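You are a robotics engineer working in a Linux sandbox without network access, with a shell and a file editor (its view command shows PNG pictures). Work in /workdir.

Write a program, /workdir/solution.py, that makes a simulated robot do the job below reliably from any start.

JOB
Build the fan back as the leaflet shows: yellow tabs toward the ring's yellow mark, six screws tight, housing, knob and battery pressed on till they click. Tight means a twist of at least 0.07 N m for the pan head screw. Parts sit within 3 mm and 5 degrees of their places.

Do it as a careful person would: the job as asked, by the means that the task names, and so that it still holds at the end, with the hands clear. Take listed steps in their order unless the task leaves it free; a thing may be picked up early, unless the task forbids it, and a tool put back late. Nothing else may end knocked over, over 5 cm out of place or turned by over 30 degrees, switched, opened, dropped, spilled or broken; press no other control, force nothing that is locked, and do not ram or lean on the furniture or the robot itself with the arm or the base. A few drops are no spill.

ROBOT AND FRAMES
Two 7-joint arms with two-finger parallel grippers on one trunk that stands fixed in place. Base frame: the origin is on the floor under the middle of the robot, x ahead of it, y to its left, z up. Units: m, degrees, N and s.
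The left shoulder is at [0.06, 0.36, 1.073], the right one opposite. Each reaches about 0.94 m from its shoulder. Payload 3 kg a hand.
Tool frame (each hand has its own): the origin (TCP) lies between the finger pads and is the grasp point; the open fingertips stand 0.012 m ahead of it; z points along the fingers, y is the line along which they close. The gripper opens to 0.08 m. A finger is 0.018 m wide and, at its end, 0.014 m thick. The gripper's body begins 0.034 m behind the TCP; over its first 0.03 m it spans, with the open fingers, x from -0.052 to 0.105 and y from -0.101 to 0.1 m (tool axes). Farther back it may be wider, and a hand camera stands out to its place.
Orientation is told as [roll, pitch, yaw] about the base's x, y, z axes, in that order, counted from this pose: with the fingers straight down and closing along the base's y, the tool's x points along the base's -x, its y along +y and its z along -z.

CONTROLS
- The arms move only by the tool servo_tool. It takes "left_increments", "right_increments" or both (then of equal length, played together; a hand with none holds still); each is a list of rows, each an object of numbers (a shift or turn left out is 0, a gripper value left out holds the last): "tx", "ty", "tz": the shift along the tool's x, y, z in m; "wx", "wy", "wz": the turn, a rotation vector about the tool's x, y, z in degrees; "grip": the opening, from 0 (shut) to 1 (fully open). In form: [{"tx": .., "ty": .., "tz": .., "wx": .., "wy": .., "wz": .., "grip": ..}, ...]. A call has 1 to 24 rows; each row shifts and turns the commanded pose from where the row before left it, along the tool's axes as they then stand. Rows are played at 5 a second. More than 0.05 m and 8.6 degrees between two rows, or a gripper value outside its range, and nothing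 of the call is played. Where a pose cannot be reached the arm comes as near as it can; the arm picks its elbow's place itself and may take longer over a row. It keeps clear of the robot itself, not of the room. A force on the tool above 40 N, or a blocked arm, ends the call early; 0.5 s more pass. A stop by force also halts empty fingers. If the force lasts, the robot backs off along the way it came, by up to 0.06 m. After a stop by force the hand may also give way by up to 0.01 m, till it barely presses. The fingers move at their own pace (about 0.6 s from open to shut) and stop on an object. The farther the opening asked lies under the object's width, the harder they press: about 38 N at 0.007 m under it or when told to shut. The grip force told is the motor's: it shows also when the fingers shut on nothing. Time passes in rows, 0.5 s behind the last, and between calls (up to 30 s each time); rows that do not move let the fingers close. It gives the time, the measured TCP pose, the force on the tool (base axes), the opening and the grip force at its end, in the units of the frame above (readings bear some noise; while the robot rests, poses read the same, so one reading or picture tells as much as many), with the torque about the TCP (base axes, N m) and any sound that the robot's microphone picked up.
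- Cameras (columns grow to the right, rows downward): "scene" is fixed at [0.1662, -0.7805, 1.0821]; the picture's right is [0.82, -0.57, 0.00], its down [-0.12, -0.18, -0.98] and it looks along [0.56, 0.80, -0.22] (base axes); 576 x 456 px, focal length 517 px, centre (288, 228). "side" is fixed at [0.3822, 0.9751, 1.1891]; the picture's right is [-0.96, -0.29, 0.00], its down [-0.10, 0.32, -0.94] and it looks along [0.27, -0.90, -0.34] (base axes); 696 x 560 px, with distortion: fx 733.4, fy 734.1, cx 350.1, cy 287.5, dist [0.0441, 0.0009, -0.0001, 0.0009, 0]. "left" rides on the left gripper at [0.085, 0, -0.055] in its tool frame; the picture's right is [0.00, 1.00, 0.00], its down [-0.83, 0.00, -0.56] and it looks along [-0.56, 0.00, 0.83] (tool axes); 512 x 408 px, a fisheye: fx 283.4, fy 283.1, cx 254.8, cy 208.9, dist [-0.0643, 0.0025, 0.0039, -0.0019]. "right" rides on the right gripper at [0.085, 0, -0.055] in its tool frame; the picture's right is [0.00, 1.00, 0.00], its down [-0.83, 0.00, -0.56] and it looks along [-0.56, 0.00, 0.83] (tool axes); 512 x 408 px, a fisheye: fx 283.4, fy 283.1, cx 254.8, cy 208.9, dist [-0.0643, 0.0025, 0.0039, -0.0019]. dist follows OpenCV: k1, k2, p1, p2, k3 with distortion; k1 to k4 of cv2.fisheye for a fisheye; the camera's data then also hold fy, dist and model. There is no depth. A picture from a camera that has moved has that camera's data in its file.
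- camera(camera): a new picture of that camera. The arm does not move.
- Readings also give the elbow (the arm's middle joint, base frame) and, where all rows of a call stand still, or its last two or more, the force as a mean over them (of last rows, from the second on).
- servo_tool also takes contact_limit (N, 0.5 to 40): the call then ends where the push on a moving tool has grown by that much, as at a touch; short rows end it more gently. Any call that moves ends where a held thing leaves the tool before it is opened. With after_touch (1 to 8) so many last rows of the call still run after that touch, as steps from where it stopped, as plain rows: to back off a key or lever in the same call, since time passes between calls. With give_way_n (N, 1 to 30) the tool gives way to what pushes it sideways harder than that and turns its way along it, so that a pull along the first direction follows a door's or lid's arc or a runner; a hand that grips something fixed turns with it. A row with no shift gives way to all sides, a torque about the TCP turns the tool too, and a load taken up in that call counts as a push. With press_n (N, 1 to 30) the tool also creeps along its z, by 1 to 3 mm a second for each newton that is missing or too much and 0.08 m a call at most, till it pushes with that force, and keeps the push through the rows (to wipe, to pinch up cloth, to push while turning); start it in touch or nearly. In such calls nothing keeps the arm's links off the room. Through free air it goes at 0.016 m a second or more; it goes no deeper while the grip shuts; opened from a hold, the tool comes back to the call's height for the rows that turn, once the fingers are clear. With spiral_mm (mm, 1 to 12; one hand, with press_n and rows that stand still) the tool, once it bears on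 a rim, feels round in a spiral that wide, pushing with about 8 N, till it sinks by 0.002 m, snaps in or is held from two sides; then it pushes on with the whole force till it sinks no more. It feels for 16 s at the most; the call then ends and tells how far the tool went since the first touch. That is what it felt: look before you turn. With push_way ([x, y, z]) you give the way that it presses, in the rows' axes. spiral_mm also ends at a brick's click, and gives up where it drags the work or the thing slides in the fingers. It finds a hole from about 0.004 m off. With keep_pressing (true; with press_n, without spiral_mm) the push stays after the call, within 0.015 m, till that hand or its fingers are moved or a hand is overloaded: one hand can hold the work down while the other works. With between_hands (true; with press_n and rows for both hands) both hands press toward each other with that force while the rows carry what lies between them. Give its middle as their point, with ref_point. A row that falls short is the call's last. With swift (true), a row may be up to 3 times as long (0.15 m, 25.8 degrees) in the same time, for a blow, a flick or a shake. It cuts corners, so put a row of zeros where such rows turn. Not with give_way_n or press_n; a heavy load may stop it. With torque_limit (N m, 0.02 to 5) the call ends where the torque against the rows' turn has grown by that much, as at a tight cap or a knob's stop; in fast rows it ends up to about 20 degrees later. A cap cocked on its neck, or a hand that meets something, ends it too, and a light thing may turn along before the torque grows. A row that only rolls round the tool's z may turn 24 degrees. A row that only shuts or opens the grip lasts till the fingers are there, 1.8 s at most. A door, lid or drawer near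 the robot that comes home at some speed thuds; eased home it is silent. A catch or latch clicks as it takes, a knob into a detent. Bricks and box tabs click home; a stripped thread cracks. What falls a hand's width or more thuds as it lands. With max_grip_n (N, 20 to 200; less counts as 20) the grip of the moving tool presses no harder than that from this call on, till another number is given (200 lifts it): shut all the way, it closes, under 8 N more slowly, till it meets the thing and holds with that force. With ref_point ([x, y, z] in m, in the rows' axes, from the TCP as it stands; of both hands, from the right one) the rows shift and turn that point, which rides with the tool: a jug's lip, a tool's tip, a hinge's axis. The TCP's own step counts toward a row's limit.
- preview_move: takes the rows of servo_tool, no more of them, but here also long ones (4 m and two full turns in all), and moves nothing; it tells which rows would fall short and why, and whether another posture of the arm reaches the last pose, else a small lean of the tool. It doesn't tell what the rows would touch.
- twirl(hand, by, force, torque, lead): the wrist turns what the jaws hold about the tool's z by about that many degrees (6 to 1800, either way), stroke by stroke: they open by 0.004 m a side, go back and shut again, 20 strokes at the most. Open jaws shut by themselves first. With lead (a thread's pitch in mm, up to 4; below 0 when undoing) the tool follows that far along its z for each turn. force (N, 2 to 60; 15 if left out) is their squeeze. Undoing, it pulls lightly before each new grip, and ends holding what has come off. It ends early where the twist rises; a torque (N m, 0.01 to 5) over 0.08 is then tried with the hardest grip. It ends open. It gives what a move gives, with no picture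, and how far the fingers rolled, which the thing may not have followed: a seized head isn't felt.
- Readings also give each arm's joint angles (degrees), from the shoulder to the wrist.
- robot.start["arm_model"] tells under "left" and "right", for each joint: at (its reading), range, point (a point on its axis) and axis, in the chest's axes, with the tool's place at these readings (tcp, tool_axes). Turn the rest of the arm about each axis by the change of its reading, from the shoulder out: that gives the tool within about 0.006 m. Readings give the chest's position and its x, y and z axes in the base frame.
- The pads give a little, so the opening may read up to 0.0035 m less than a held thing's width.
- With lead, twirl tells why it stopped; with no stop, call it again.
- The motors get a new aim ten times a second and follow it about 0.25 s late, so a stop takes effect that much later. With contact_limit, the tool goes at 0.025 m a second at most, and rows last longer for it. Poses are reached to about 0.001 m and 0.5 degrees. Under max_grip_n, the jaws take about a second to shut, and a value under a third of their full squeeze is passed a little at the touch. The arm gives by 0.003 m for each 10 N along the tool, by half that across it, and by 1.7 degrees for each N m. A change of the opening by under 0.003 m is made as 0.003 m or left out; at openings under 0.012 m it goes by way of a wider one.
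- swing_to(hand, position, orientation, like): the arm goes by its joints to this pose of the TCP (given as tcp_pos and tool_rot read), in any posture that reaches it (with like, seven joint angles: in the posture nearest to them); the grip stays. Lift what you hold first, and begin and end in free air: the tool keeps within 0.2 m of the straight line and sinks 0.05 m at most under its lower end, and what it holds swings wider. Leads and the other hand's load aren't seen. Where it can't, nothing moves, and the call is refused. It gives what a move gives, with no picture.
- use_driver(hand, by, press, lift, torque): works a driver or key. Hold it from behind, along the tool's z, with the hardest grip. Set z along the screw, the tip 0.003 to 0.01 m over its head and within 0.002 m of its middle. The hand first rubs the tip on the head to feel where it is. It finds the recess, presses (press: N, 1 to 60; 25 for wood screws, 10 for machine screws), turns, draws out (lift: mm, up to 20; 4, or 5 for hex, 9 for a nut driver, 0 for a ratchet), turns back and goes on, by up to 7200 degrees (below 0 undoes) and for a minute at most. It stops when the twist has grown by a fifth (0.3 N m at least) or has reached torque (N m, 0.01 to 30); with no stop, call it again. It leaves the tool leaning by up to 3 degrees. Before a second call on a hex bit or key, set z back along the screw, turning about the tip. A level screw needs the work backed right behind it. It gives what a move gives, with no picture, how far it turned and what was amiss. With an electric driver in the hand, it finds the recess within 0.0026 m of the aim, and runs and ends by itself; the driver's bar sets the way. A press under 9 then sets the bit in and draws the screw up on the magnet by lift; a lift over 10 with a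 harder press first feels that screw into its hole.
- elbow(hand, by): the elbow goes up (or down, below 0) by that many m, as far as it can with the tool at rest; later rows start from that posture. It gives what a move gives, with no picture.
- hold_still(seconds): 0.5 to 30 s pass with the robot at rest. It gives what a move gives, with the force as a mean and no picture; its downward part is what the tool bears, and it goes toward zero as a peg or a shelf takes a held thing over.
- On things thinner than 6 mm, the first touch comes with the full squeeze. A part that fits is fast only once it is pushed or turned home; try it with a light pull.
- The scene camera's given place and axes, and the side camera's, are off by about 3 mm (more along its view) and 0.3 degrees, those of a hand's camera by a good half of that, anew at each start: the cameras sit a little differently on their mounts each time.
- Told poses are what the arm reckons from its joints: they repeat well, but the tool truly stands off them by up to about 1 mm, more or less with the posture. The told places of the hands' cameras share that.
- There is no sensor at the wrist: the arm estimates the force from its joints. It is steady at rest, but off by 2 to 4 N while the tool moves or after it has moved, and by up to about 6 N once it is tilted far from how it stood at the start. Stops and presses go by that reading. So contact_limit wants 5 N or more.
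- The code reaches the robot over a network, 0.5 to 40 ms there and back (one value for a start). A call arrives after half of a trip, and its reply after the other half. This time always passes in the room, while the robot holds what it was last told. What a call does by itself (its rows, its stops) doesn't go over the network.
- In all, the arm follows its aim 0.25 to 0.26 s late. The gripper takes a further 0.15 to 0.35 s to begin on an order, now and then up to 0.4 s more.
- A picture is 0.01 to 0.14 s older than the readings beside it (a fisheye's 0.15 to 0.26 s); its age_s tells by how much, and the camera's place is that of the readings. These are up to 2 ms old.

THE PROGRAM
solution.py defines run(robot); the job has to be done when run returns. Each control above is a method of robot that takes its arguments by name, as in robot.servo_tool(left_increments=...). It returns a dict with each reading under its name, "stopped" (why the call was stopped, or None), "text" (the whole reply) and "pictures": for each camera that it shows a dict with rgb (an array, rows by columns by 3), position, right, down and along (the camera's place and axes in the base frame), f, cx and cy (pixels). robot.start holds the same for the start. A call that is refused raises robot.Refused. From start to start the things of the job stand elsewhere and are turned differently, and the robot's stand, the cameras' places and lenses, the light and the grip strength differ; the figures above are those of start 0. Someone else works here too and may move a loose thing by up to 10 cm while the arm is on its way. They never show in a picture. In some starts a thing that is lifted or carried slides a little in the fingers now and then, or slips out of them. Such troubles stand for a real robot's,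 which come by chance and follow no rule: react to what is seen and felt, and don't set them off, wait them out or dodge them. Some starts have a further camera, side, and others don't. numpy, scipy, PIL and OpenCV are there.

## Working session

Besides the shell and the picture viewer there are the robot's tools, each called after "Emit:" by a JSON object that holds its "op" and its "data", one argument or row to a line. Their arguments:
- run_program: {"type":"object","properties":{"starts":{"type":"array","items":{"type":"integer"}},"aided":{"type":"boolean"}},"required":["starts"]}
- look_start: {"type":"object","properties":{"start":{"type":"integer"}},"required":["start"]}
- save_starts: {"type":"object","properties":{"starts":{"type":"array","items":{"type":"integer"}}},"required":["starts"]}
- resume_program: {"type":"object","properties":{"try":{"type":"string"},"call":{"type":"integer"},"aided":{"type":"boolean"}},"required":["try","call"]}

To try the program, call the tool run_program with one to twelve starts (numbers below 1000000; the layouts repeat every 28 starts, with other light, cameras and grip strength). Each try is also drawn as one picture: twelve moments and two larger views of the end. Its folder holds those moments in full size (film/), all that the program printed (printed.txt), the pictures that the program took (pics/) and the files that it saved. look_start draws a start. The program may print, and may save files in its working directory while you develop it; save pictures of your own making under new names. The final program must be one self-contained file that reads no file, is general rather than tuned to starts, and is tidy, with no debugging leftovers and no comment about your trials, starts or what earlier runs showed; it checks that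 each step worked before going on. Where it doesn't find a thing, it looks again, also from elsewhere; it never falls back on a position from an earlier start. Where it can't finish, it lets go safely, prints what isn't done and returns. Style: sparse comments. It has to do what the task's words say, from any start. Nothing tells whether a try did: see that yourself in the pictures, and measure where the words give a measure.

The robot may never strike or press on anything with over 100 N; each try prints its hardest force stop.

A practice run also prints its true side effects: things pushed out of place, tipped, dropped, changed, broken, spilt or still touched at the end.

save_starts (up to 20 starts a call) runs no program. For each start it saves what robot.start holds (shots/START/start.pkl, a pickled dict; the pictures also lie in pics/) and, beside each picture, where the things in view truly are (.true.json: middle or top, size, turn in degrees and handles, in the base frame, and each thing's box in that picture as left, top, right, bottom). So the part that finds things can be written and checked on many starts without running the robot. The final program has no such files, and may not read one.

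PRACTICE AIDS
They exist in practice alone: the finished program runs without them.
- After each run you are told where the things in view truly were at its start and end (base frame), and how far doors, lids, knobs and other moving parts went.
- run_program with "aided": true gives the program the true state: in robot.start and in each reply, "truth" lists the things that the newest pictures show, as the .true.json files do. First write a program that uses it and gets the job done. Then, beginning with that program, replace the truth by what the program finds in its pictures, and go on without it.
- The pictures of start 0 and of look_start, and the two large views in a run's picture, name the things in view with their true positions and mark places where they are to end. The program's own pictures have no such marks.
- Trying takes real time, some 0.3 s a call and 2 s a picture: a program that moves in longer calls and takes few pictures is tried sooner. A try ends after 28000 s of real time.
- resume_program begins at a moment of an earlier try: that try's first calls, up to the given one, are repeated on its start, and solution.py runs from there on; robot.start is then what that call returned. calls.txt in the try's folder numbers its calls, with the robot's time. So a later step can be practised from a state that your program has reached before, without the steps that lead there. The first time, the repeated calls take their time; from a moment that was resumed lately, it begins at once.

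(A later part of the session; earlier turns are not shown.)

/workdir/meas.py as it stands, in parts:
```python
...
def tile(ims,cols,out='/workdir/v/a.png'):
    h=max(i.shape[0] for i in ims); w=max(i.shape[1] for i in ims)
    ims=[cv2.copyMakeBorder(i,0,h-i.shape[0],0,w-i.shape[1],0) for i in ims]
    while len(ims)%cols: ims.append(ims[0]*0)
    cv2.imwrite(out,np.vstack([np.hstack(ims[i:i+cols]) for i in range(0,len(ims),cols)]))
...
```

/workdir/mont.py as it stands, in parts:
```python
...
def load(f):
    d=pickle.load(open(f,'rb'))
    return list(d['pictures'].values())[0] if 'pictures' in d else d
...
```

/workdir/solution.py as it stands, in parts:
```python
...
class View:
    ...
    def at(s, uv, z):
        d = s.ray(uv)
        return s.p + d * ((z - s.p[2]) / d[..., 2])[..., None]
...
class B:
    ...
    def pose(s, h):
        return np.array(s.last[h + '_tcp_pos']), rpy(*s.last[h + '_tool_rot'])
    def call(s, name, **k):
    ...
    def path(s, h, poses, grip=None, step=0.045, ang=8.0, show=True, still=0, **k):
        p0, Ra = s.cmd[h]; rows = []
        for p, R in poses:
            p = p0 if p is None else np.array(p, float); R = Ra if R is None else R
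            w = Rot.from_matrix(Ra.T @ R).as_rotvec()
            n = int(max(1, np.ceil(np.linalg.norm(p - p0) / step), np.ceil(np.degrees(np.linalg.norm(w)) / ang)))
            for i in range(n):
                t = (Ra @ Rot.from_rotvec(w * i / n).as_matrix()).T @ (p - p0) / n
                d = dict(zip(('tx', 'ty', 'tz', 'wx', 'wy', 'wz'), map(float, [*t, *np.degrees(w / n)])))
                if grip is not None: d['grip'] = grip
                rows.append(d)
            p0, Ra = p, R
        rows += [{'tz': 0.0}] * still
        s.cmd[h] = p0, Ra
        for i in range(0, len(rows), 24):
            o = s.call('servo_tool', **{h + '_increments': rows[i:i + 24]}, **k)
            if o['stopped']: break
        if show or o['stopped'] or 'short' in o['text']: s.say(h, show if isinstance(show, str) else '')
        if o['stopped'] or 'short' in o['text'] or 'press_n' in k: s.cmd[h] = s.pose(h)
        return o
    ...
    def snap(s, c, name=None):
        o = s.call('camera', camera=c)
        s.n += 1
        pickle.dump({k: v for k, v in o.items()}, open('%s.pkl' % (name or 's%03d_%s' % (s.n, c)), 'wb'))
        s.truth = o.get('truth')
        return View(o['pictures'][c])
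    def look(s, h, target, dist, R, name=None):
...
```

View /workdir/v/a.png

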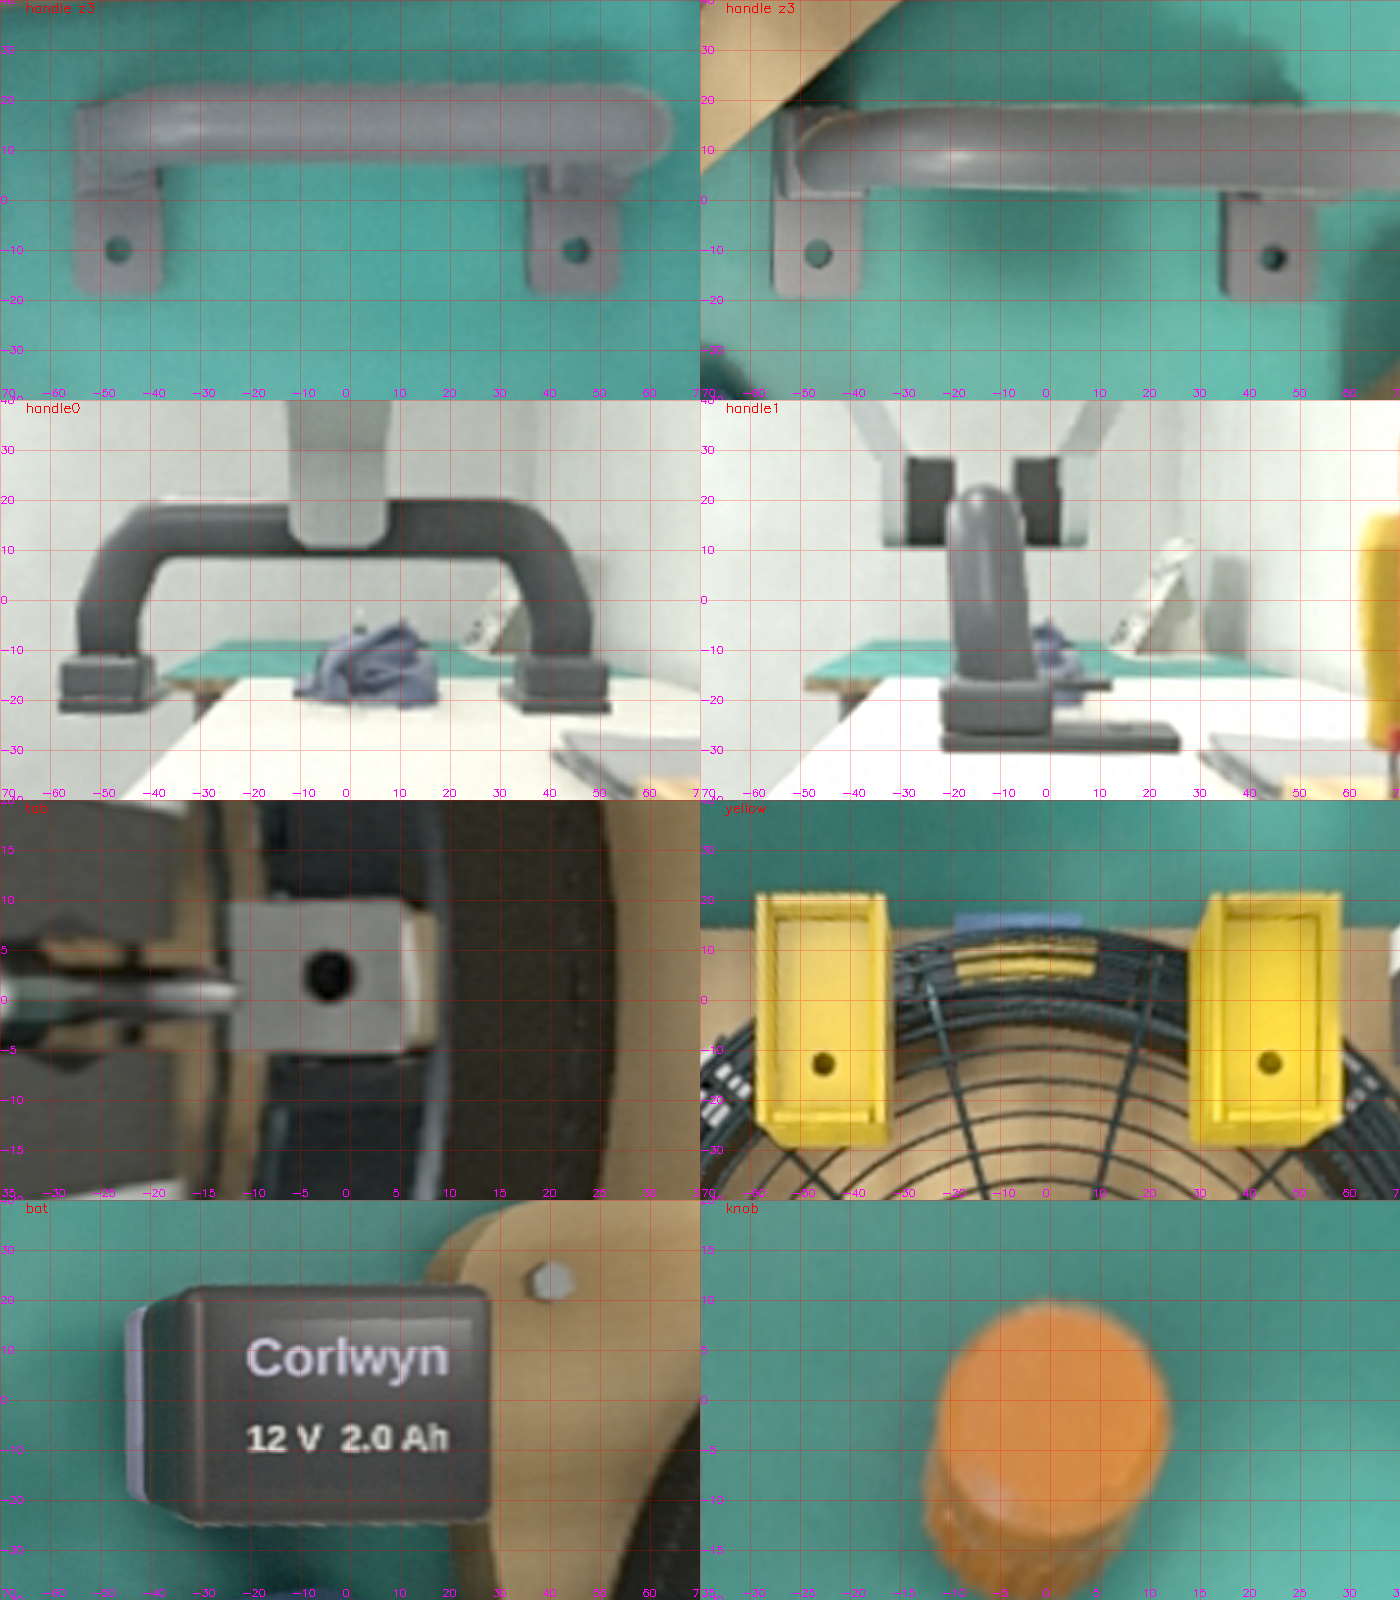

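```bash
cd /workdir; mkdir -p prog; cat > prog/a_geom.py <<'E'
"""Builds the fan back: guard, four screws, handle, two screws, housing, knob and battery."""
from itertools import product

import cv2
import numpy as np
from scipy import ndimage
from scipy.optimize import minimize
from scipy.spatial import ConvexHull
from scipy.spatial.transform import Rotation

BENCH = 0.75
UP = np.array([0.0, 0.0, 1.0])
FINGERS_DOWN = np.diag([-1.0, 1.0, -1.0])


class Setback(Exception):
    """A step went wrong and may be tried again."""


class GiveUp(Exception):
    """The job cannot be finished."""


# Poses are 4 x 4 matrices, lengths metres, angles degrees.

def pose(place=(0, 0, 0), axes=np.eye(3)):
    result = np.eye(4)
    result[:3, :3], result[:3, 3] = axes, place
    return result


def turn(vector):
    return Rotation.from_rotvec(vector, degrees=True).as_matrix()


def flat(place, yaw=0.0):
    return pose(place, turn(UP * yaw))


def tool_axes(yaw, pitch=0.0, roll=0.0):
    return Rotation.from_euler('xyz', [roll, pitch, yaw], degrees=True).as_matrix() @ FINGERS_DOWN


def tool_angles(tool):
    return Rotation.from_matrix(tool[..., :3, :3] @ FINGERS_DOWN).as_euler('xyz', degrees=True)


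def inverse(frame):
    return np.linalg.inv(frame)


def apply(frame, points):
    points = np.asarray(points, float)
    offset = frame[..., :3, 3] if points.ndim == 1 else frame[..., None, :3, 3]
    return points @ np.swapaxes(frame[..., :3, :3], -1, -2) + offset


def shifted(frame, by):
    result = np.array(frame)
    result[..., :3, 3] += by
    return result


def swivelled(frame, point, vector):
    return pose(point, turn(vector)) @ pose(-np.asarray(point)) @ frame


def yaw_of(frame):
    return np.degrees(np.arctan2(frame[..., 1, 0], frame[..., 0, 0]))


def levelled(frame, height):
    return flat([*frame[:2, 3], height], yaw_of(frame))


def angle_between(a, b):
    trace = np.sum(a[..., :3, :3] * b[..., :3, :3], (-1, -2))
    return np.degrees(np.arccos(np.clip((trace - 1) / 2, -1, 1)))


def length(vector):
    return np.linalg.norm(vector, axis=-1)


def apart(a, b):
    return length(a[..., :3, 3] - b[..., :3, 3])


def wrap(angle, period=360.0):
    return (angle + period / 2) % period - period / 2


# Weights on log(r, g, b) that rise from a solid's surroundings to the solid.
ANY = (0.0, 0.0, 0.0)
DARK = (-0.33, -0.34, -0.33)
LIGHT = (0.33, 0.34, 0.33)
WARM = (1.4, -0.7, -0.7)
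YELLOW = (0.9, 0.5, -1.0)
BLUE = (-0.3, -1.3, 1.8)


class Solid:
    """A convex piece. Its outline is looked for in pictures if it has a tone."""

    def __init__(self, points, tone=None, opaque=True):
        self.points, self.tone, self.opaque = np.array(points, float), tone, opaque
        hull = ConvexHull(self.points)
        self.planes = np.unique(hull.equations.round(6), axis=0)
        edges = [(np.delete(hull.simplices[i], k), (i, j))
                 for i, row in enumerate(hull.neighbors) for k, j in enumerate(row)
                 if i < j and hull.equations[i, :3] @ hull.equations[j, :3] < 0.9999]
        self.ends = self.points[[ends for ends, _ in edges]]
        self.sides = hull.equations[[list(sides) for _, sides in edges]]

    def moved(self, frame):
        return Solid(apply(frame, self.points), self.tone, self.opaque)

    def distance(self, points):
        return (points @ self.planes[:, :3].T + self.planes[:, 3]).max(-1)

    def outline(self, eye):
        facing = self.sides @ np.append(eye, 1) > 0
        return self.ends[facing[:, 0] != facing[:, 1]]

    def hides(self, points, eye, margin):
        start = points @ self.planes[:, :3].T + self.planes[:, 3] - margin
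        slope = (eye - points) @ self.planes[:, :3].T + 1e-12
        crossing = -start / slope
        return np.where(slope < 0, crossing, 0).max(1) < np.where(slope > 0, crossing, 1).min(1)


# The builders below take millimetres.

def box(x, y, z, tone=None, corner=0.0):
    outline = [(x[i] - np.sign(i - .5) * corner * (1 - np.cos(a)), y[j] - np.sign(j - .5) * corner * (1 - np.sin(a)))
               for i in (0, 1) for j in (0, 1) for a in np.radians([0, 45, 90])]
    return Solid(np.array([(*point, level) for point in outline for level in z]) / 1000, tone)


def lathe(profile, tone=None, at=(0, 0), facets=20, opaque=True):
    angles = np.arange(facets) * 2 * np.pi / facets
    points = [(at[0] + r * np.cos(a), at[1] + r * np.sin(a), z) for z, r in profile for a in angles]
    return Solid(np.array(points) / 1000, tone, opaque)


def bore(x, y, z, radius, tone=DARK):
    return lathe([(z + .25, radius), (z + .3, radius)], tone, (x, y), 12)


def rod(a, b, radius, tone=None):
    ball = np.array([v / length(v) for v in np.array(list(product((-1, 0, 1), repeat=3))) if v.any()]) * radius
    return Solid(np.vstack([ball + a, ball + b]) / 1000, tone)


def arc(radii, angles, z, tone=None):
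    points = [(r * np.cos(a), r * np.sin(a), level) for r in radii for a in np.radians(angles) for level in z]
    return Solid(np.array(points) / 1000, tone)


def round_about(solids, yaws):
    return [solid.moved(flat((0, 0, 0), yaw)) for yaw in yaws for solid in solids]


def handle_half(side):
    y = 45 * side
    return [box((-19.5, 19.5), (y - 9, y + 9), (0, 2.3), ANY, 2), box((-19, -3), (y - 8, y + 8), (2, 10), ANY),
            bore(10, y, 2.3, 2.6, ANY), rod((-11, y, 8), (-11, y, 22), 6.2, ANY),
            rod((-11, y, 22), (-11, 41 * side, 33.5), 6.2, ANY),
            rod((-11, 41 * side, 33.5), (-11, 34 * side, 39), 6.2, ANY)]


# Each thing's frame has its origin under its middle. In the fan's parts, -x points to the yellow mark.
BLOCK_HOLES = [(x, y, 20) for x in (-15, 15) for y in (-30, 0, 30)]
SHAPES = {
    'block': [box((-30, 30), (-45, 45), (0, 20), BLUE, 2), *(bore(*hole, 2.15) for hole in BLOCK_HOLES)],
    'stand': [box((-35, 35), (-95, 95), (0, 70), WARM), bore(0, 42, 70, 4.5), bore(0, -42, 70, 4.5)],
    'driver': [box((-21, 21), (-21, 21), (114, 220), WARM, 6), lathe([(86, 9), (114, 19)]),
               box((-30, 20), (-5, 5), (97, 107)), lathe([(0, .7), (5, 3), (86, 3)], ANY)],
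    'spare driver': [lathe([(0, 15), (190, 15)])],
    'jig': [box((-155, 155), (-155, 155), (0, 12), WARM, 20),
            *round_about([box((139, 156), (-28, 28), (12, 30))], (0, 90, 180, 270))],
    'ring': [*(arc((122, 138), (a, a + 7.5), (0, 27), DARK) for a in np.arange(0, 360, 7.5)),
             arc((123.5, 136.5), (172, 188), (27.3, 27.5), YELLOW),
             *round_about([box((122, 138), (-12, 12), (27, 32))], (45, 135, 225, 315))],
    'guard': [lathe([(0, 120.5), (20, 120.5), (40, 115), (52, 100), (58, 60)], facets=48, opaque=False),
              lathe([(57, 36), (58.5, 36)], ANY, facets=32), box((-22, 22), (-18, 18), (58.9, 73.3), ANY),
              *(box((-103.3, -56.7), (y - 12.7, y + 12.7), (55, 74), YELLOW) for y in (-45, 45)),
              *round_about([box((122.5, 139.5), (-7.7, 7.7), (5, 6.5), ANY), bore(130, 0, 6.5, 2.5)],
                           (45, 135, 225, 315))],
    'handle': [*handle_half(1), *handle_half(-1), rod((-11, -34, 39), (-11, 34, 39), 6.2, ANY)],
    'housing': [box((-53.5, 53.5), (-27.5, 27.5), (0, 24), ANY, 4), box((-11, 53), (-25, 25), (24.4, 33), ANY),
                lathe([(24.4, 3), (31, 3), (33, 1.5)], LIGHT, (-36, 0), 12),
                *(box((13, 29), (y - 1.3, y + 1.3), (24.4, 24.6)) for y in (-10, 0, 10))],
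    'knob': [lathe([(0, 11.6), (17, 11.6)], WARM)],
    'battery': [box((-27, 27), (-20, 20), (0, 8), ANY), box((-32.5, 32.5), (-25.5, 25.5), (8, 18), ANY, 4),
                box((-31, 31), (-24, 24), (18, 43.5), ANY, 4)],
    'screw': [lathe([(0, 1.9), (12, 1.9)], ANY, facets=12), lathe([(12, 4.1), (16, 4.1), (18, 2.7)], ANY, facets=12)],
}


def finger_solids(opening):
    half = opening * 500
    return round_about([box((-9, 9), (half, half + 13.5), (-8, 12)),
                        box((-10.5, 10.5), (half + 2, half + 25), (-34, -8))], (0, 180))


HAND_SOLIDS = [
    Solid([(x * s, y * t, z) for x, y, z in [(.02, .102, -.034), (.031, .104, -.075), (.031, .1, -.102)]
           for s in (-1, 1) for t in (-1, 1)]),
    box((-53, -20), (-17, 17), (-80, -41)), box((76, 113), (-16, 16), (-82, -46)),
    rod((30, 0, -105), (95, 0, -64), 9), lathe([(-100, 46), (-295, 46)], facets=12),
    box((-46, 46), (-100, 100), (-145, -105), corner=40),
]


def surface_points(solids, spacing):
    points = []
    for solid in solids:
        for a, b, c in solid.points[ConvexHull(solid.points).simplices]:
            n = int(2 * max(length(a - b), length(b - c), length(c - a)) / spacing) + 1
            i, j = np.triu_indices(n + 1)
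            points.append(a + np.outer(i, b - a) / n + np.outer(n - j, c - a) / n)
    points = np.vstack([solid.points for solid in solids] + points)
    return points[np.unique(np.round(points / spacing), axis=0, return_index=True)[1]]


class Thing:
    """Something on the bench. With a carrier (a hand or another thing), `local` is its pose in that."""

    def __init__(self, kind, local, carrier=None):
        self.kind, self.local, self.carrier = kind, local, carrier
        self.solids = SHAPES[kind]

    @property
    def pose(self):
        return self.local if self.carrier is None else self.carrier.pose @ self.local

    @property
    def place(self):
        return self.pose[:3, 3]

    def put(self, frame, carrier=None):
        self.local, self.carrier = frame if carrier is None else inverse(carrier.pose) @ frame, carrier

    def rides_on(self, other):
        return other in (self, self.carrier) or isinstance(self.carrier, Thing) and self.carrier.rides_on(other)
E
cat > prog/c_arm.py <<'E'


class Chain:
    """The kinematics of one arm, for many poses at once."""

    def __init__(self, model, chest):
        self.at, self.limits = np.array(model['at']), np.array(model['range'])
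        self.axes = np.array(model['axis']) @ chest[:3, :3].T
        self.axes /= length(self.axes)[:, None]
        self.points = apply(chest, model['point'])
        self.tool = chest @ pose(model['tcp'], Rotation.from_matrix(np.array(model['tool_axes']).T).as_matrix())
        self.shoulder = self.points[1]
        self.base_sense, self.roll_sense = np.sign(self.axes[0, 2]), -np.sign(self.axes[6] @ self.tool[:3, 2])

    def bearing(self, tools):
        offset = tools[..., :3, 3] - self.shoulder
        return np.degrees(np.arctan2(offset[..., 1], offset[..., 0]))

    def forward(self, joints):
        frame = np.tile(np.eye(4), (len(joints), 1, 1))
        axes, points = [], []
        for axis, point, angle in zip(self.axes, self.points, (joints - self.at).T):
            axes.append(frame[:, :3, :3] @ axis)
            points.append(apply(frame, point))
            step = np.tile(np.eye(4), (len(joints), 1, 1))
            step[:, :3, :3] = turn(np.outer(angle, axis))
            step[:, :3, 3] = point - step[:, :3, :3] @ point
            frame = frame @ step
        return frame @ self.tool, np.stack(axes, 1), np.stack(points, 1)

    def solve(self, tools):
        """Joint angles with the elbow on top where possible, and whether they reach the poses."""
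        low, high = self.limits[:, 0] + 3, self.limits[:, 1] - 3
        low[3] = 38
        bearing, middle = self.bearing(tools), self.limits[6].mean()
        joints = np.tile([0.0, 20.0, 0.0, 100.0, 0.0, 60.0, 0.0], (len(tools), 1))
        joints[:, 0] = bearing * self.base_sense
        joints[:, 6] = middle + wrap((tool_angles(tools)[:, 2] - bearing) * self.roll_sense - middle)
        free = np.tile([1.0, 1, 0, 1, 1, 1, 1], (len(tools), 1))
        for count in range(28):
            reached, axes, points = self.forward(joints)
            twist = Rotation.from_matrix(tools[:, :3, :3] @ np.swapaxes(reached[:, :3, :3], 1, 2)).as_rotvec()
            error = np.hstack([tools[:, :3, 3] - reached[:, :3, 3], twist * 0.3])
            if length(error).max() < 1e-4:
                break
            rates = np.concatenate([np.cross(axes, reached[:, None, :3, 3] - points), axes * 0.3], 2) * free[..., None]
            gram = np.swapaxes(rates, 1, 2) @ rates + np.eye(6) * (2e-5 + 0.05 * length(error) ** 2)[:, None, None]
            step = np.degrees((rates @ np.linalg.solve(gram, error[..., None]))[..., 0])
            wanted = joints + step / np.maximum(1, np.abs(step).max(1) / 25)[:, None]
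            joints = np.clip(wanted, low, high)
            if count >= 10:
                free = ((joints > low) & (joints < high)).astype(float)
        return joints, (length(error) < 5e-4) & (np.abs(joints[:, 2]) < 40)

    def underside(self, joints):
        """Points under the wrist and the forearm."""
        _, axes, points = self.forward(joints)
        wrist, elbow, across = points[:, 5], points[:, 3], axes[:, 5]
        centres = np.stack([wrist + (elbow - wrist) * along + across * side
                            for along in (0, .15, .3, .5, .7) for side in (-.075, 0, .075)], 1)
        ball = np.array([v / length(v) for v in np.array(list(product((-1, 0, 1), (-1, 0, 1), (-1, 0)))) if v.any()])
        return (centres[:, :, None] + ball * 0.056).reshape(len(joints), -1, 3)


class Hand:
    """One arm with its gripper. `aim` is the pose that it was last told to take."""

    def __init__(self, link, side):
        self.link, self.side = link, side
        start = link.reply
        self.chain = Chain(start['arm_model'][side], pose(start['chest position'], np.array(start['chest axes']).T))
        self.aim = self.pose
        self.lens_shift = np.zeros(3)

    def reading(self, name):
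        return np.array(self.link.reply[f'{self.side}_{name}'], float)

    @property
    def pose(self):
        roll, pitch, yaw = self.reading('tool_rot')
        return pose(self.reading('tcp_pos'), tool_axes(yaw, pitch, roll))

    @property
    def width(self):
        return float(self.reading('width'))

    @staticmethod
    def rows(start, poses, pace=0.045):
        rows = []
        for end in poses:
            spin = Rotation.from_matrix(start[:3, :3].T @ end[:3, :3]).as_rotvec(degrees=True)
            count = int(max(1, np.ceil(apart(start, end) / pace), np.ceil(length(spin) / 8.4)))
            for i in range(count):
                shift = (end - start)[:3, 3] / count @ (start[:3, :3] @ turn(spin * i / count))
                rows.append(dict(zip(('tx', 'ty', 'tz', 'wx', 'wy', 'wz'), map(float, [*shift, *spin / count]))))
            start = end
        return rows

    def play(self, rows, **options):
        for first in range(0, len(rows), 24):
            reply = self.link.call('servo_tool', **{f'{self.side}_increments': rows[first:first + 24]}, **options)
            why = reply['stopped'] or ''
            if 'out of reach' in reply['text']:
                self.aim = self.pose
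                raise Setback(f'the {self.side} arm fell short')
            if 'left the tool' in why or 'passed its limit' in why or 'blocked' in why or why and not options:
                self.aim = self.pose
                raise Setback(why)
            if why:
                break
        return reply

    def follow(self, poses, pace=0.045, rest=0):
        rows = self.rows(self.aim, poses, pace) + [{'tz': 0.0}] * rest
        self.aim = poses[-1]
        self.play(rows)

    def lift(self, by, pace=0.02):
        self.follow([shifted(self.aim, UP * by)], pace)

    def settle(self, tolerance=0.0007, point=(0, 0, 0)):
        """Corrects the hand until that point of the tool stands where it was told to."""
        for _ in range(3):
            miss = apply(self.aim, point) - apply(self.pose, point)
            if angle_between(self.aim, self.pose) > 1.0:
                self.play(self.rows(self.pose, [self.aim]))
            elif length(miss) > tolerance:
                self.play(self.rows(self.aim, [shifted(self.aim, miss * 0.8)]))
            else:
                break

    def catch_up(self, way):
        self.aim = shifted(self.aim, way * ((self.pose - self.aim)[:3, 3] @ way))

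    def lower(self, height, pace=0.003, force=6):
        """Goes down until the TCP is at that height; tells whether it touched something first."""
        end = shifted(self.aim, UP * (height - self.aim[2, 3]))
        rows, self.aim = self.rows(self.aim, [end], pace), end
        touched = self.play(rows, contact_limit=force)['stopped'] is not None
        if touched:
            self.catch_up(UP)
        return touched

    def press(self, force, rows=5, **options):
        reply = self.play([{'tz': 0.0}] * rows, press_n=force, push_way=list(map(float, -self.aim[2, :3])), **options)
        if reply['stopped']:
            self.aim = self.pose
        self.catch_up(UP)
        return reply

    def grip(self, opening):
        self.play([{'grip': float(np.clip(opening / 0.08, 0, 1))}])

    def swing(self, tool, joints):
        reply = self.link.call('swing_to', hand=self.side, position=list(map(float, tool[:3, 3])),
                               orientation=list(map(float, tool_angles(tool))), like=list(map(float, joints)))
        self.aim = self.pose if reply['stopped'] else tool
        if reply['stopped']:
            raise Setback(reply['stopped'])

    def picture(self):
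        picture = self.link.call('camera', camera=self.side)['pictures'][self.side]
        return View(picture, self.pose, self.width, self.lens_shift)


class Link:
    """The robot, and its newest readings."""

    def __init__(self, robot):
        self.robot, self.reply = robot, dict(robot.start)

    def call(self, name, **arguments):
        try:
            reply = getattr(self.robot, name)(**arguments)
        except self.robot.Refused as refusal:
            raise Setback(f'{name} was refused: {refusal}') from refusal
        self.reply.update(reply)
        return reply
E
cat > prog/b_view.py <<'E'


class View:
    """A picture from a hand's fisheye camera."""

    def __init__(self, picture, tool, opening, lens_shift):
        self.rgb = np.ascontiguousarray(picture['rgb']).astype(np.float32)
        self.tool, self.fingers = tool, finger_solids(opening)
        self.eye = np.array(picture['position']) + tool[:3, :3] @ lens_shift
        self.axes = Rotation.from_matrix(np.array([picture[k] for k in ('right', 'down', 'along')]).T).as_matrix()
        self.focal = np.array([picture['f'], picture['fy']])
        self.centre = np.array([picture['cx'], picture['cy']])
        self.bend = np.array([*picture['dist'][3::-1], 1.0])
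        self.log = np.log(cv2.GaussianBlur(self.rgb, (0, 0), 0.6) + 14)

    def pixel(self, points):
        seen = (points - self.eye) @ self.axes
        radius = np.hypot(seen[..., 0], seen[..., 1]) + 1e-12
        angle = np.minimum(np.arctan2(radius, seen[..., 2]), 1.5)
        return seen[..., :2] * (angle * np.polyval(self.bend, angle ** 2) / radius)[..., None] * self.focal + self.centre

    def ray(self, pixels):
        offset = (pixels - self.centre) / self.focal
        angle = radius = length(offset) + 1e-12
        for _ in range(8):
            angle = radius / np.polyval(self.bend, np.minimum(angle, 1.5) ** 2)
        return np.concatenate([offset * (np.sin(angle) / radius)[..., None], np.cos(angle)[..., None]], -1) @ self.axes.T

    def point(self, pixels, height):
        ray = self.ray(pixels)
        return self.eye + ray * ((height - self.eye[2]) / ray[..., 2])[..., None]

    def frames(self, pixels, border=3):
        inside = np.all((pixels >= border) & (pixels < np.array(self.rgb.shape[1::-1]) - border), -1)
        return inside & (length((pixels - self.centre) / self.focal) < 0.95)

    @staticmethod
    def sample(image, pixels, border=cv2.BORDER_REPLICATE):
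        return cv2.remap(image, pixels.astype(np.float32), None, cv2.INTER_LINEAR, borderMode=border)
E
cat prog/a_geom.py prog/b_view.py prog/c_arm.py > solution.py; cat >> solution.py <<'E'
import pickle
def run(robot):
    link = Link(robot); L, R = Hand(link, 'left'), Hand(link, 'right')
    C = np.array([t for t in robot.start['truth'] if t['name'] == 'rim ring'][0]['centre'])
    pics = [robot.start]
    def go(h, cam, yaw, pitch):
        A = tool_axes(yaw, pitch); T = pose(np.array(cam) - A @ [.085, 0, -.055], A)
        for k in range(30):
            q, ok = h.chain.solve(T[None])
            if ok[0]: break
            d = h.chain.shoulder - T[:3, 3]; d[2] = 0; T = shifted(T, d / length(d) * .01 * (1 if length(d) > .5 else -1))
        t = link.reply['clock']
        try: h.swing(T, q[0])
        except Setback as e: print(e); return
        print(h.side, 'dt %.1f' % (link.reply['clock'] - t), np.round(q[0]), np.round(h.reading('joint angles') - q[0]), np.round((h.pose - T)[:3, 3] * 1000, 1))
    def snap(h):
        link.call('hold_still', seconds=.5); pics.append(link.call('camera', camera=h.side))
    go(L, [C[0] - .2, C[1] + .1, 1.11], 0, 0); snap(L)
    go(L, [C[0] - .05, C[1] + .3, 1.11], 0, 20); snap(L)
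    go(L, [C[0] - .05, C[1] + .45, 1.11], -70, 15); snap(L)
    go(L, [.3, .55, 1.2], 0, 0)
    for dx, dy, yaw, pitch in [(-.2, -.4, 0, 15), (-.2, -.1, 0, 15), (0, -.45, 80, 15), (0, -.15, 90, 25), (.15, -.05, 180, 30), (.15, -.27, 170, 30)]:
        go(R, [C[0] + dx, C[1] + dy, 1.11], yaw, pitch); snap(R)
    pickle.dump(pics, open('survey.pkl', 'wb'))
E
python3 -c "
import time; t=time.time()
from solution import *
print(time.time()-t)
d=pickle.load(open('shots/0/start.pkl','rb'))
class Rb: start=d
l=Link(Rb); h=Hand(l,'left')
print(h.chain.solve(h.pose[None]), h.reading('joint angles'))
T=np.array([pose([.06+r,.36,z],tool_axes(y,p)) for z in (.765,1.08) for y,p in ((0,0),(0,-20),(0,-35),(0,-45),(-180,45),(0,45),(-90,45)) for r in np.arange(.15,1,.005)])
t=time.time(); q,ok=h.chain.solve(T); print(time.time()-t,len(T))
for o in ok.reshape(14,-1): r=np.arange(.15,1,.005)[o]; print(r.min().round(3),r.max().round(3),len(r)*.005)
print(len(surface_points(HAND_SOLIDS,.01)),len(surface_points(finger_solids(.02),.003)))
"
```

```text
0.6801245212554932
(array([[ 22.27460065,   0.75370184,   0.        , 118.98857668,
          0.15202557,  60.30965868,  22.49721173]]), array([ True])) [ 18.1   0.7   4.1 119.    0.   60.4  22.6]
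0.3094635009765625 2380
0.25 0.795 0.55
0.38 0.855 0.48
0.575 0.88 0.31
0.69 0.885 0.2
0.69 0.885 0.2
0.15 0.625 0.48
0.175 0.77 0.6
0.15 0.77 0.625
0.26 0.845 0.59
0.35 0.895 0.55
0.38 0.915 0.54
0.385 0.915 0.535
0.15 0.595 0.45
0.15 0.77 0.625
1913 1102
```

Emit:
{"op": "run_program", "data": {
  "starts": [32,36],
  "aided": true
}}

```text
start 32: the program ran to its end; ended at 32 s after 28 calls; force stops 0; side effects: none; picture: runs/019_start32/film.png
truly, at the start (base frame, m): domed wire guard middle [0.804, 0.403, 0.787], turned -17.0 degrees; short carry handle middle [0.899, -0.116, 0.773], turned 41.0 degrees; pan head screw middle [0.642, -0.148, 0.753], turned -179.0 degrees; pan head screw middle [0.692, -0.151, 0.754], turned -155.0 degrees; pan head screw middle [0.789, -0.385, 0.753], turned 131.0 degrees; pan head screw middle [0.71, -0.292, 0.753], turned 81.0 degrees; pan head screw middle [0.656, -0.068, 0.753], turned 173.0 degrees; pan head screw middle [0.829, -0.411, 0.754], turned -89.0 degrees; control housing middle [0.812, -0.283, 0.766], turned -85.0 degrees; ribbed speed knob middle [0.635, -0.288, 0.758], turned -5.0 degrees; small battery middle [0.699, -0.224, 0.772], turned -21.0 degrees; rim ring middle [0.805, 0.1, 0.778], turned -90.0 degrees; electric cross screwdriver middle [0.929, -0.233, 0.909], turned -90.0 degrees
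truly, at the end (base frame, m): domed wire guard middle [0.804, 0.403, 0.787], turned -17.0 degrees; short carry handle middle [0.899, -0.116, 0.773], turned 41.0 degrees; pan head screw middle [0.642, -0.148, 0.753], turned -179.0 degrees; pan head screw middle [0.692, -0.151, 0.754], turned -155.0 degrees; pan head screw middle [0.789, -0.385, 0.753], turned 131.0 degrees; pan head screw middle [0.71, -0.292, 0.753], turned 81.0 degrees; pan head screw middle [0.656, -0.068, 0.753], turned 173.0 degrees; pan head screw middle [0.829, -0.411, 0.754], turned -89.0 degrees; control housing middle [0.812, -0.283, 0.766], turned -85.0 degrees; ribbed speed knob middle [0.635, -0.288, 0.758], turned -5.0 degrees; small battery middle [0.699, -0.224, 0.772], turned -21.0 degrees; electric cross screwdriver middle [0.929, -0.233, 0.909], turned -90.0 degrees; way bar (green end pushed in: it drives in; red: o middle [0.924, -0.233, 0.858], slid to 0.005 (shut -0.005, open 0.005); cross screwdriver middle [0.93, -0.316, 0.851], turned -90.0 degrees; electric cross screwdriver shaft middle [0.93, -0.233, 0.805], turned to -0.0 degrees (shut 0.0, open 360.0); rim ring middle [0.805, 0.1, 0.778], turned -90.0 degrees
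truly, parts that move: way bar (green end pushed in: it drives in; red: o slides from -5 (shut) to 5 (open) mm: 5 at the start, 5 to 5 on the way, 5 at the end; electric cross screwdriver shaft turns from 0 (shut) to 360 (open) degrees: -0 at the start, -0 to -0 on the way, -0 at the end
left dt 1.8 [14. 18.  0. 96.  0. 65. 14.] [-0.  0.  0. -0. -0.  0.  0.] [0.2 0.5 0.5]
left dt 2.4 [ -3.  50.   0.  47.  -1. 104.  -3.] [ 2.  0. -3.  0.  2. -0. -1.] [-0.1  0.3 -0.2]
left dt 2.4 [ -6.  38.   0.  68. -15.  78. -73.] [-1. -0.  2.  0. -1. -0.  0.] [-0.3 -0.  -0.1]
left dt 2.9 [-30. -33.   0. 140.  -0.  73. -30.] [ 1. -0. -1.  0. -0. -0.  0.] [-0.2  0.1  0. ]
right dt 2.0 [ 5. 23.  0. 90.  1. 82.  5.] [ 0.  0.  0. -0. -0.  0.  0.] [-0.2  0.6 -0.1]
right dt 1.7 [28. 44.  0. 56.  7. 93. 28.] [-0.  0.  1. -0. -1.  0.  1.] [0.  0.5 0. ]
right dt 3.0 [ 10.  51.   0.  45. -14.  88. -69.] [-1.  0.  2. -0. -1.  0.  1.] [-0.3  0.2 -0.2]
right dt 1.6 [ 32.  55.   0.  41. -21.  98. -58.] [-1.  0.  2. -0. -2.  0.  0.] [-0.1  1.   0.1]
right dt 2.9 [  28.   57.    0.   47.  -18.   50. -144.] [-2. -0.  3.  0. -3. -0.  1.] [-0.4 -0.3 -0.4]
right dt 1.8 [  15.   56.    0.   49.  -16.   48. -147.] [-1.  0.  2. -1. -2.  0.  1.] [-0.1  1.2 -0.4]

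start 36: the program ran to its end; ended at 28 s after 28 calls; force stops 0; side effects: none; picture: runs/019_start36/film.png
truly, at the start (base frame, m): domed wire guard middle [0.468, 0.426, 0.787], turned 30.0 degrees; short carry handle middle [0.537, -0.15, 0.773], turned -95.0 degrees; pan head screw middle [0.335, -0.185, 0.754], turned 144.0 degrees; pan head screw middle [0.33, -0.309, 0.754], turned 111.0 degrees; pan head screw middle [0.355, -0.242, 0.754], turned -63.0 degrees; pan head screw middle [0.305, -0.347, 0.754], turned -70.0 degrees; pan head screw middle [0.639, -0.206, 0.754], turned -153.0 degrees; pan head screw middle [0.305, -0.418, 0.754], turned 75.0 degrees; control housing middle [0.474, -0.326, 0.766], turned -83.0 degrees; ribbed speed knob middle [0.273, -0.146, 0.758], turned 27.0 degrees; small battery middle [0.389, -0.326, 0.772], turned -90.0 degrees; electric cross screwdriver middle [0.579, -0.283, 0.909], turned -90.0 degrees; cross screwdriver middle [0.58, -0.366, 0.851], turned -90.0 degrees; rim ring middle [0.455, 0.05, 0.778], turned -90.0 degrees; way bar (green end pushed in: it drives in; red: o middle [0.574, -0.283, 0.858], slid to 0.005 (shut -0.005, open 0.005); electric cross screwdriver shaft middle [0.58, -0.283, 0.805], turned to -0.0 degrees (shut 0.0, open 360.0)
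truly, at the end (base frame, m): domed wire guard middle [0.468, 0.426, 0.787], turned 30.0 degrees; short carry handle middle [0.537, -0.15, 0.773], turned -95.0 degrees; pan head screw middle [0.335, -0.185, 0.754], turned 144.0 degrees; pan head screw middle [0.33, -0.309, 0.754], turned 111.0 degrees; pan head screw middle [0.355, -0.242, 0.754], turned -63.0 degrees; pan head screw middle [0.305, -0.347, 0.754], turned -70.0 degrees; pan head screw middle [0.639, -0.206, 0.754], turned -153.0 degrees; pan head screw middle [0.305, -0.418, 0.754], turned 75.0 degrees; control housing middle [0.474, -0.326, 0.766], turned -83.0 degrees; ribbed speed knob middle [0.273, -0.146, 0.758], turned 27.0 degrees; small battery middle [0.389, -0.326, 0.772], turned -90.0 degrees; electric cross screwdriver middle [0.579, -0.283, 0.909], turned -90.0 degrees; way bar (green end pushed in: it drives in; red: o middle [0.574, -0.283, 0.858], slid to 0.005 (shut -0.005, open 0.005); cross screwdriver middle [0.58, -0.366, 0.851], turned -90.0 degrees; electric cross screwdriver shaft middle [0.58, -0.283, 0.805], turned to -0.0 degrees (shut 0.0, open 360.0); leaflet middle [0.792, -0.015, 0.883], turned -95.0 degrees
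truly, parts that move: way bar (green end pushed in: it drives in; red: o slides from -5 (shut) to 5 (open) mm: 5 at the start, 5 to 5 on the way, 5 at the end; electric cross screwdriver shaft turns from 0 (shut) to 360 (open) degrees: -0 at the start, -0 to -0 on the way, -0 at the end
left dt 1.6 [ 37. -35.   0. 154.   0.  60.  37.] [-1. -0.  1.  0.  1. -0. -1.] [-0.5  0.6  0.4]
left dt 1.7 [  1. -10.   0. 133.   0.  76.   1.] [ 1.  0. -1. -0. -0.  0.  0.] [ 0.3  0.9 -0.3]
left dt 2.3 [ -6. -26.   0. 150. -17.  60. -67.] [ 1. -0. -1. -0. -0.  0.  0.] [-0.1 -0.2  0.1]
left dt 1.6 [-30. -33.   0. 140.   0.  73. -30.] [ 0. -0. -0.  0.  0. -0.  0.] [0.  0.  0.1]
right dt 1.0 [  2. -41.   0. 159.   0.  77.   2.] [ 0. -0. -0. -0. -0.  0.  0.] [ 0.1  0.3 -0.1]
right dt 2.2 [ 45. -16.   0. 140.  12.  67.  40.] [ 0.  0. -0.  0. -0.  0.  0.] [-0.5  0.2  0. ]
right dt 3.1 [  9. -19.   0. 144. -16.  61. -62.] [ 0. -0. -0. -0. -0.  0.  0.] [ 0.1 -0.4 -0.1]
right dt 1.7 [ 45.   6.   0. 117. -18.  76. -38.] [-1.  0.  1. -0. -0.  0.  0.] [ 0.4  0.4 -0.3]
right dt 2.5 [  37.    7.    0.  125.  -38.   29. -112.] [-2.  0.  2. -0. -0. -0. -0.] [ 0.2 -0.4 -0.2]
right dt 1.4 [  16.   -8.    0.  145.  -39.   20. -120.] [ 1.  0. -0.  0.  0. -0. -0.] [-0.1 -0.2  0.1]
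```

```bash
cd /workdir; ls runs | tail -3
```

```text
018_start17
019_start32
019_start36
```

```bash
cd /workdir; sed -i "/print(h.side, 'dt/d" solution.py
```

```text
(no output)
```

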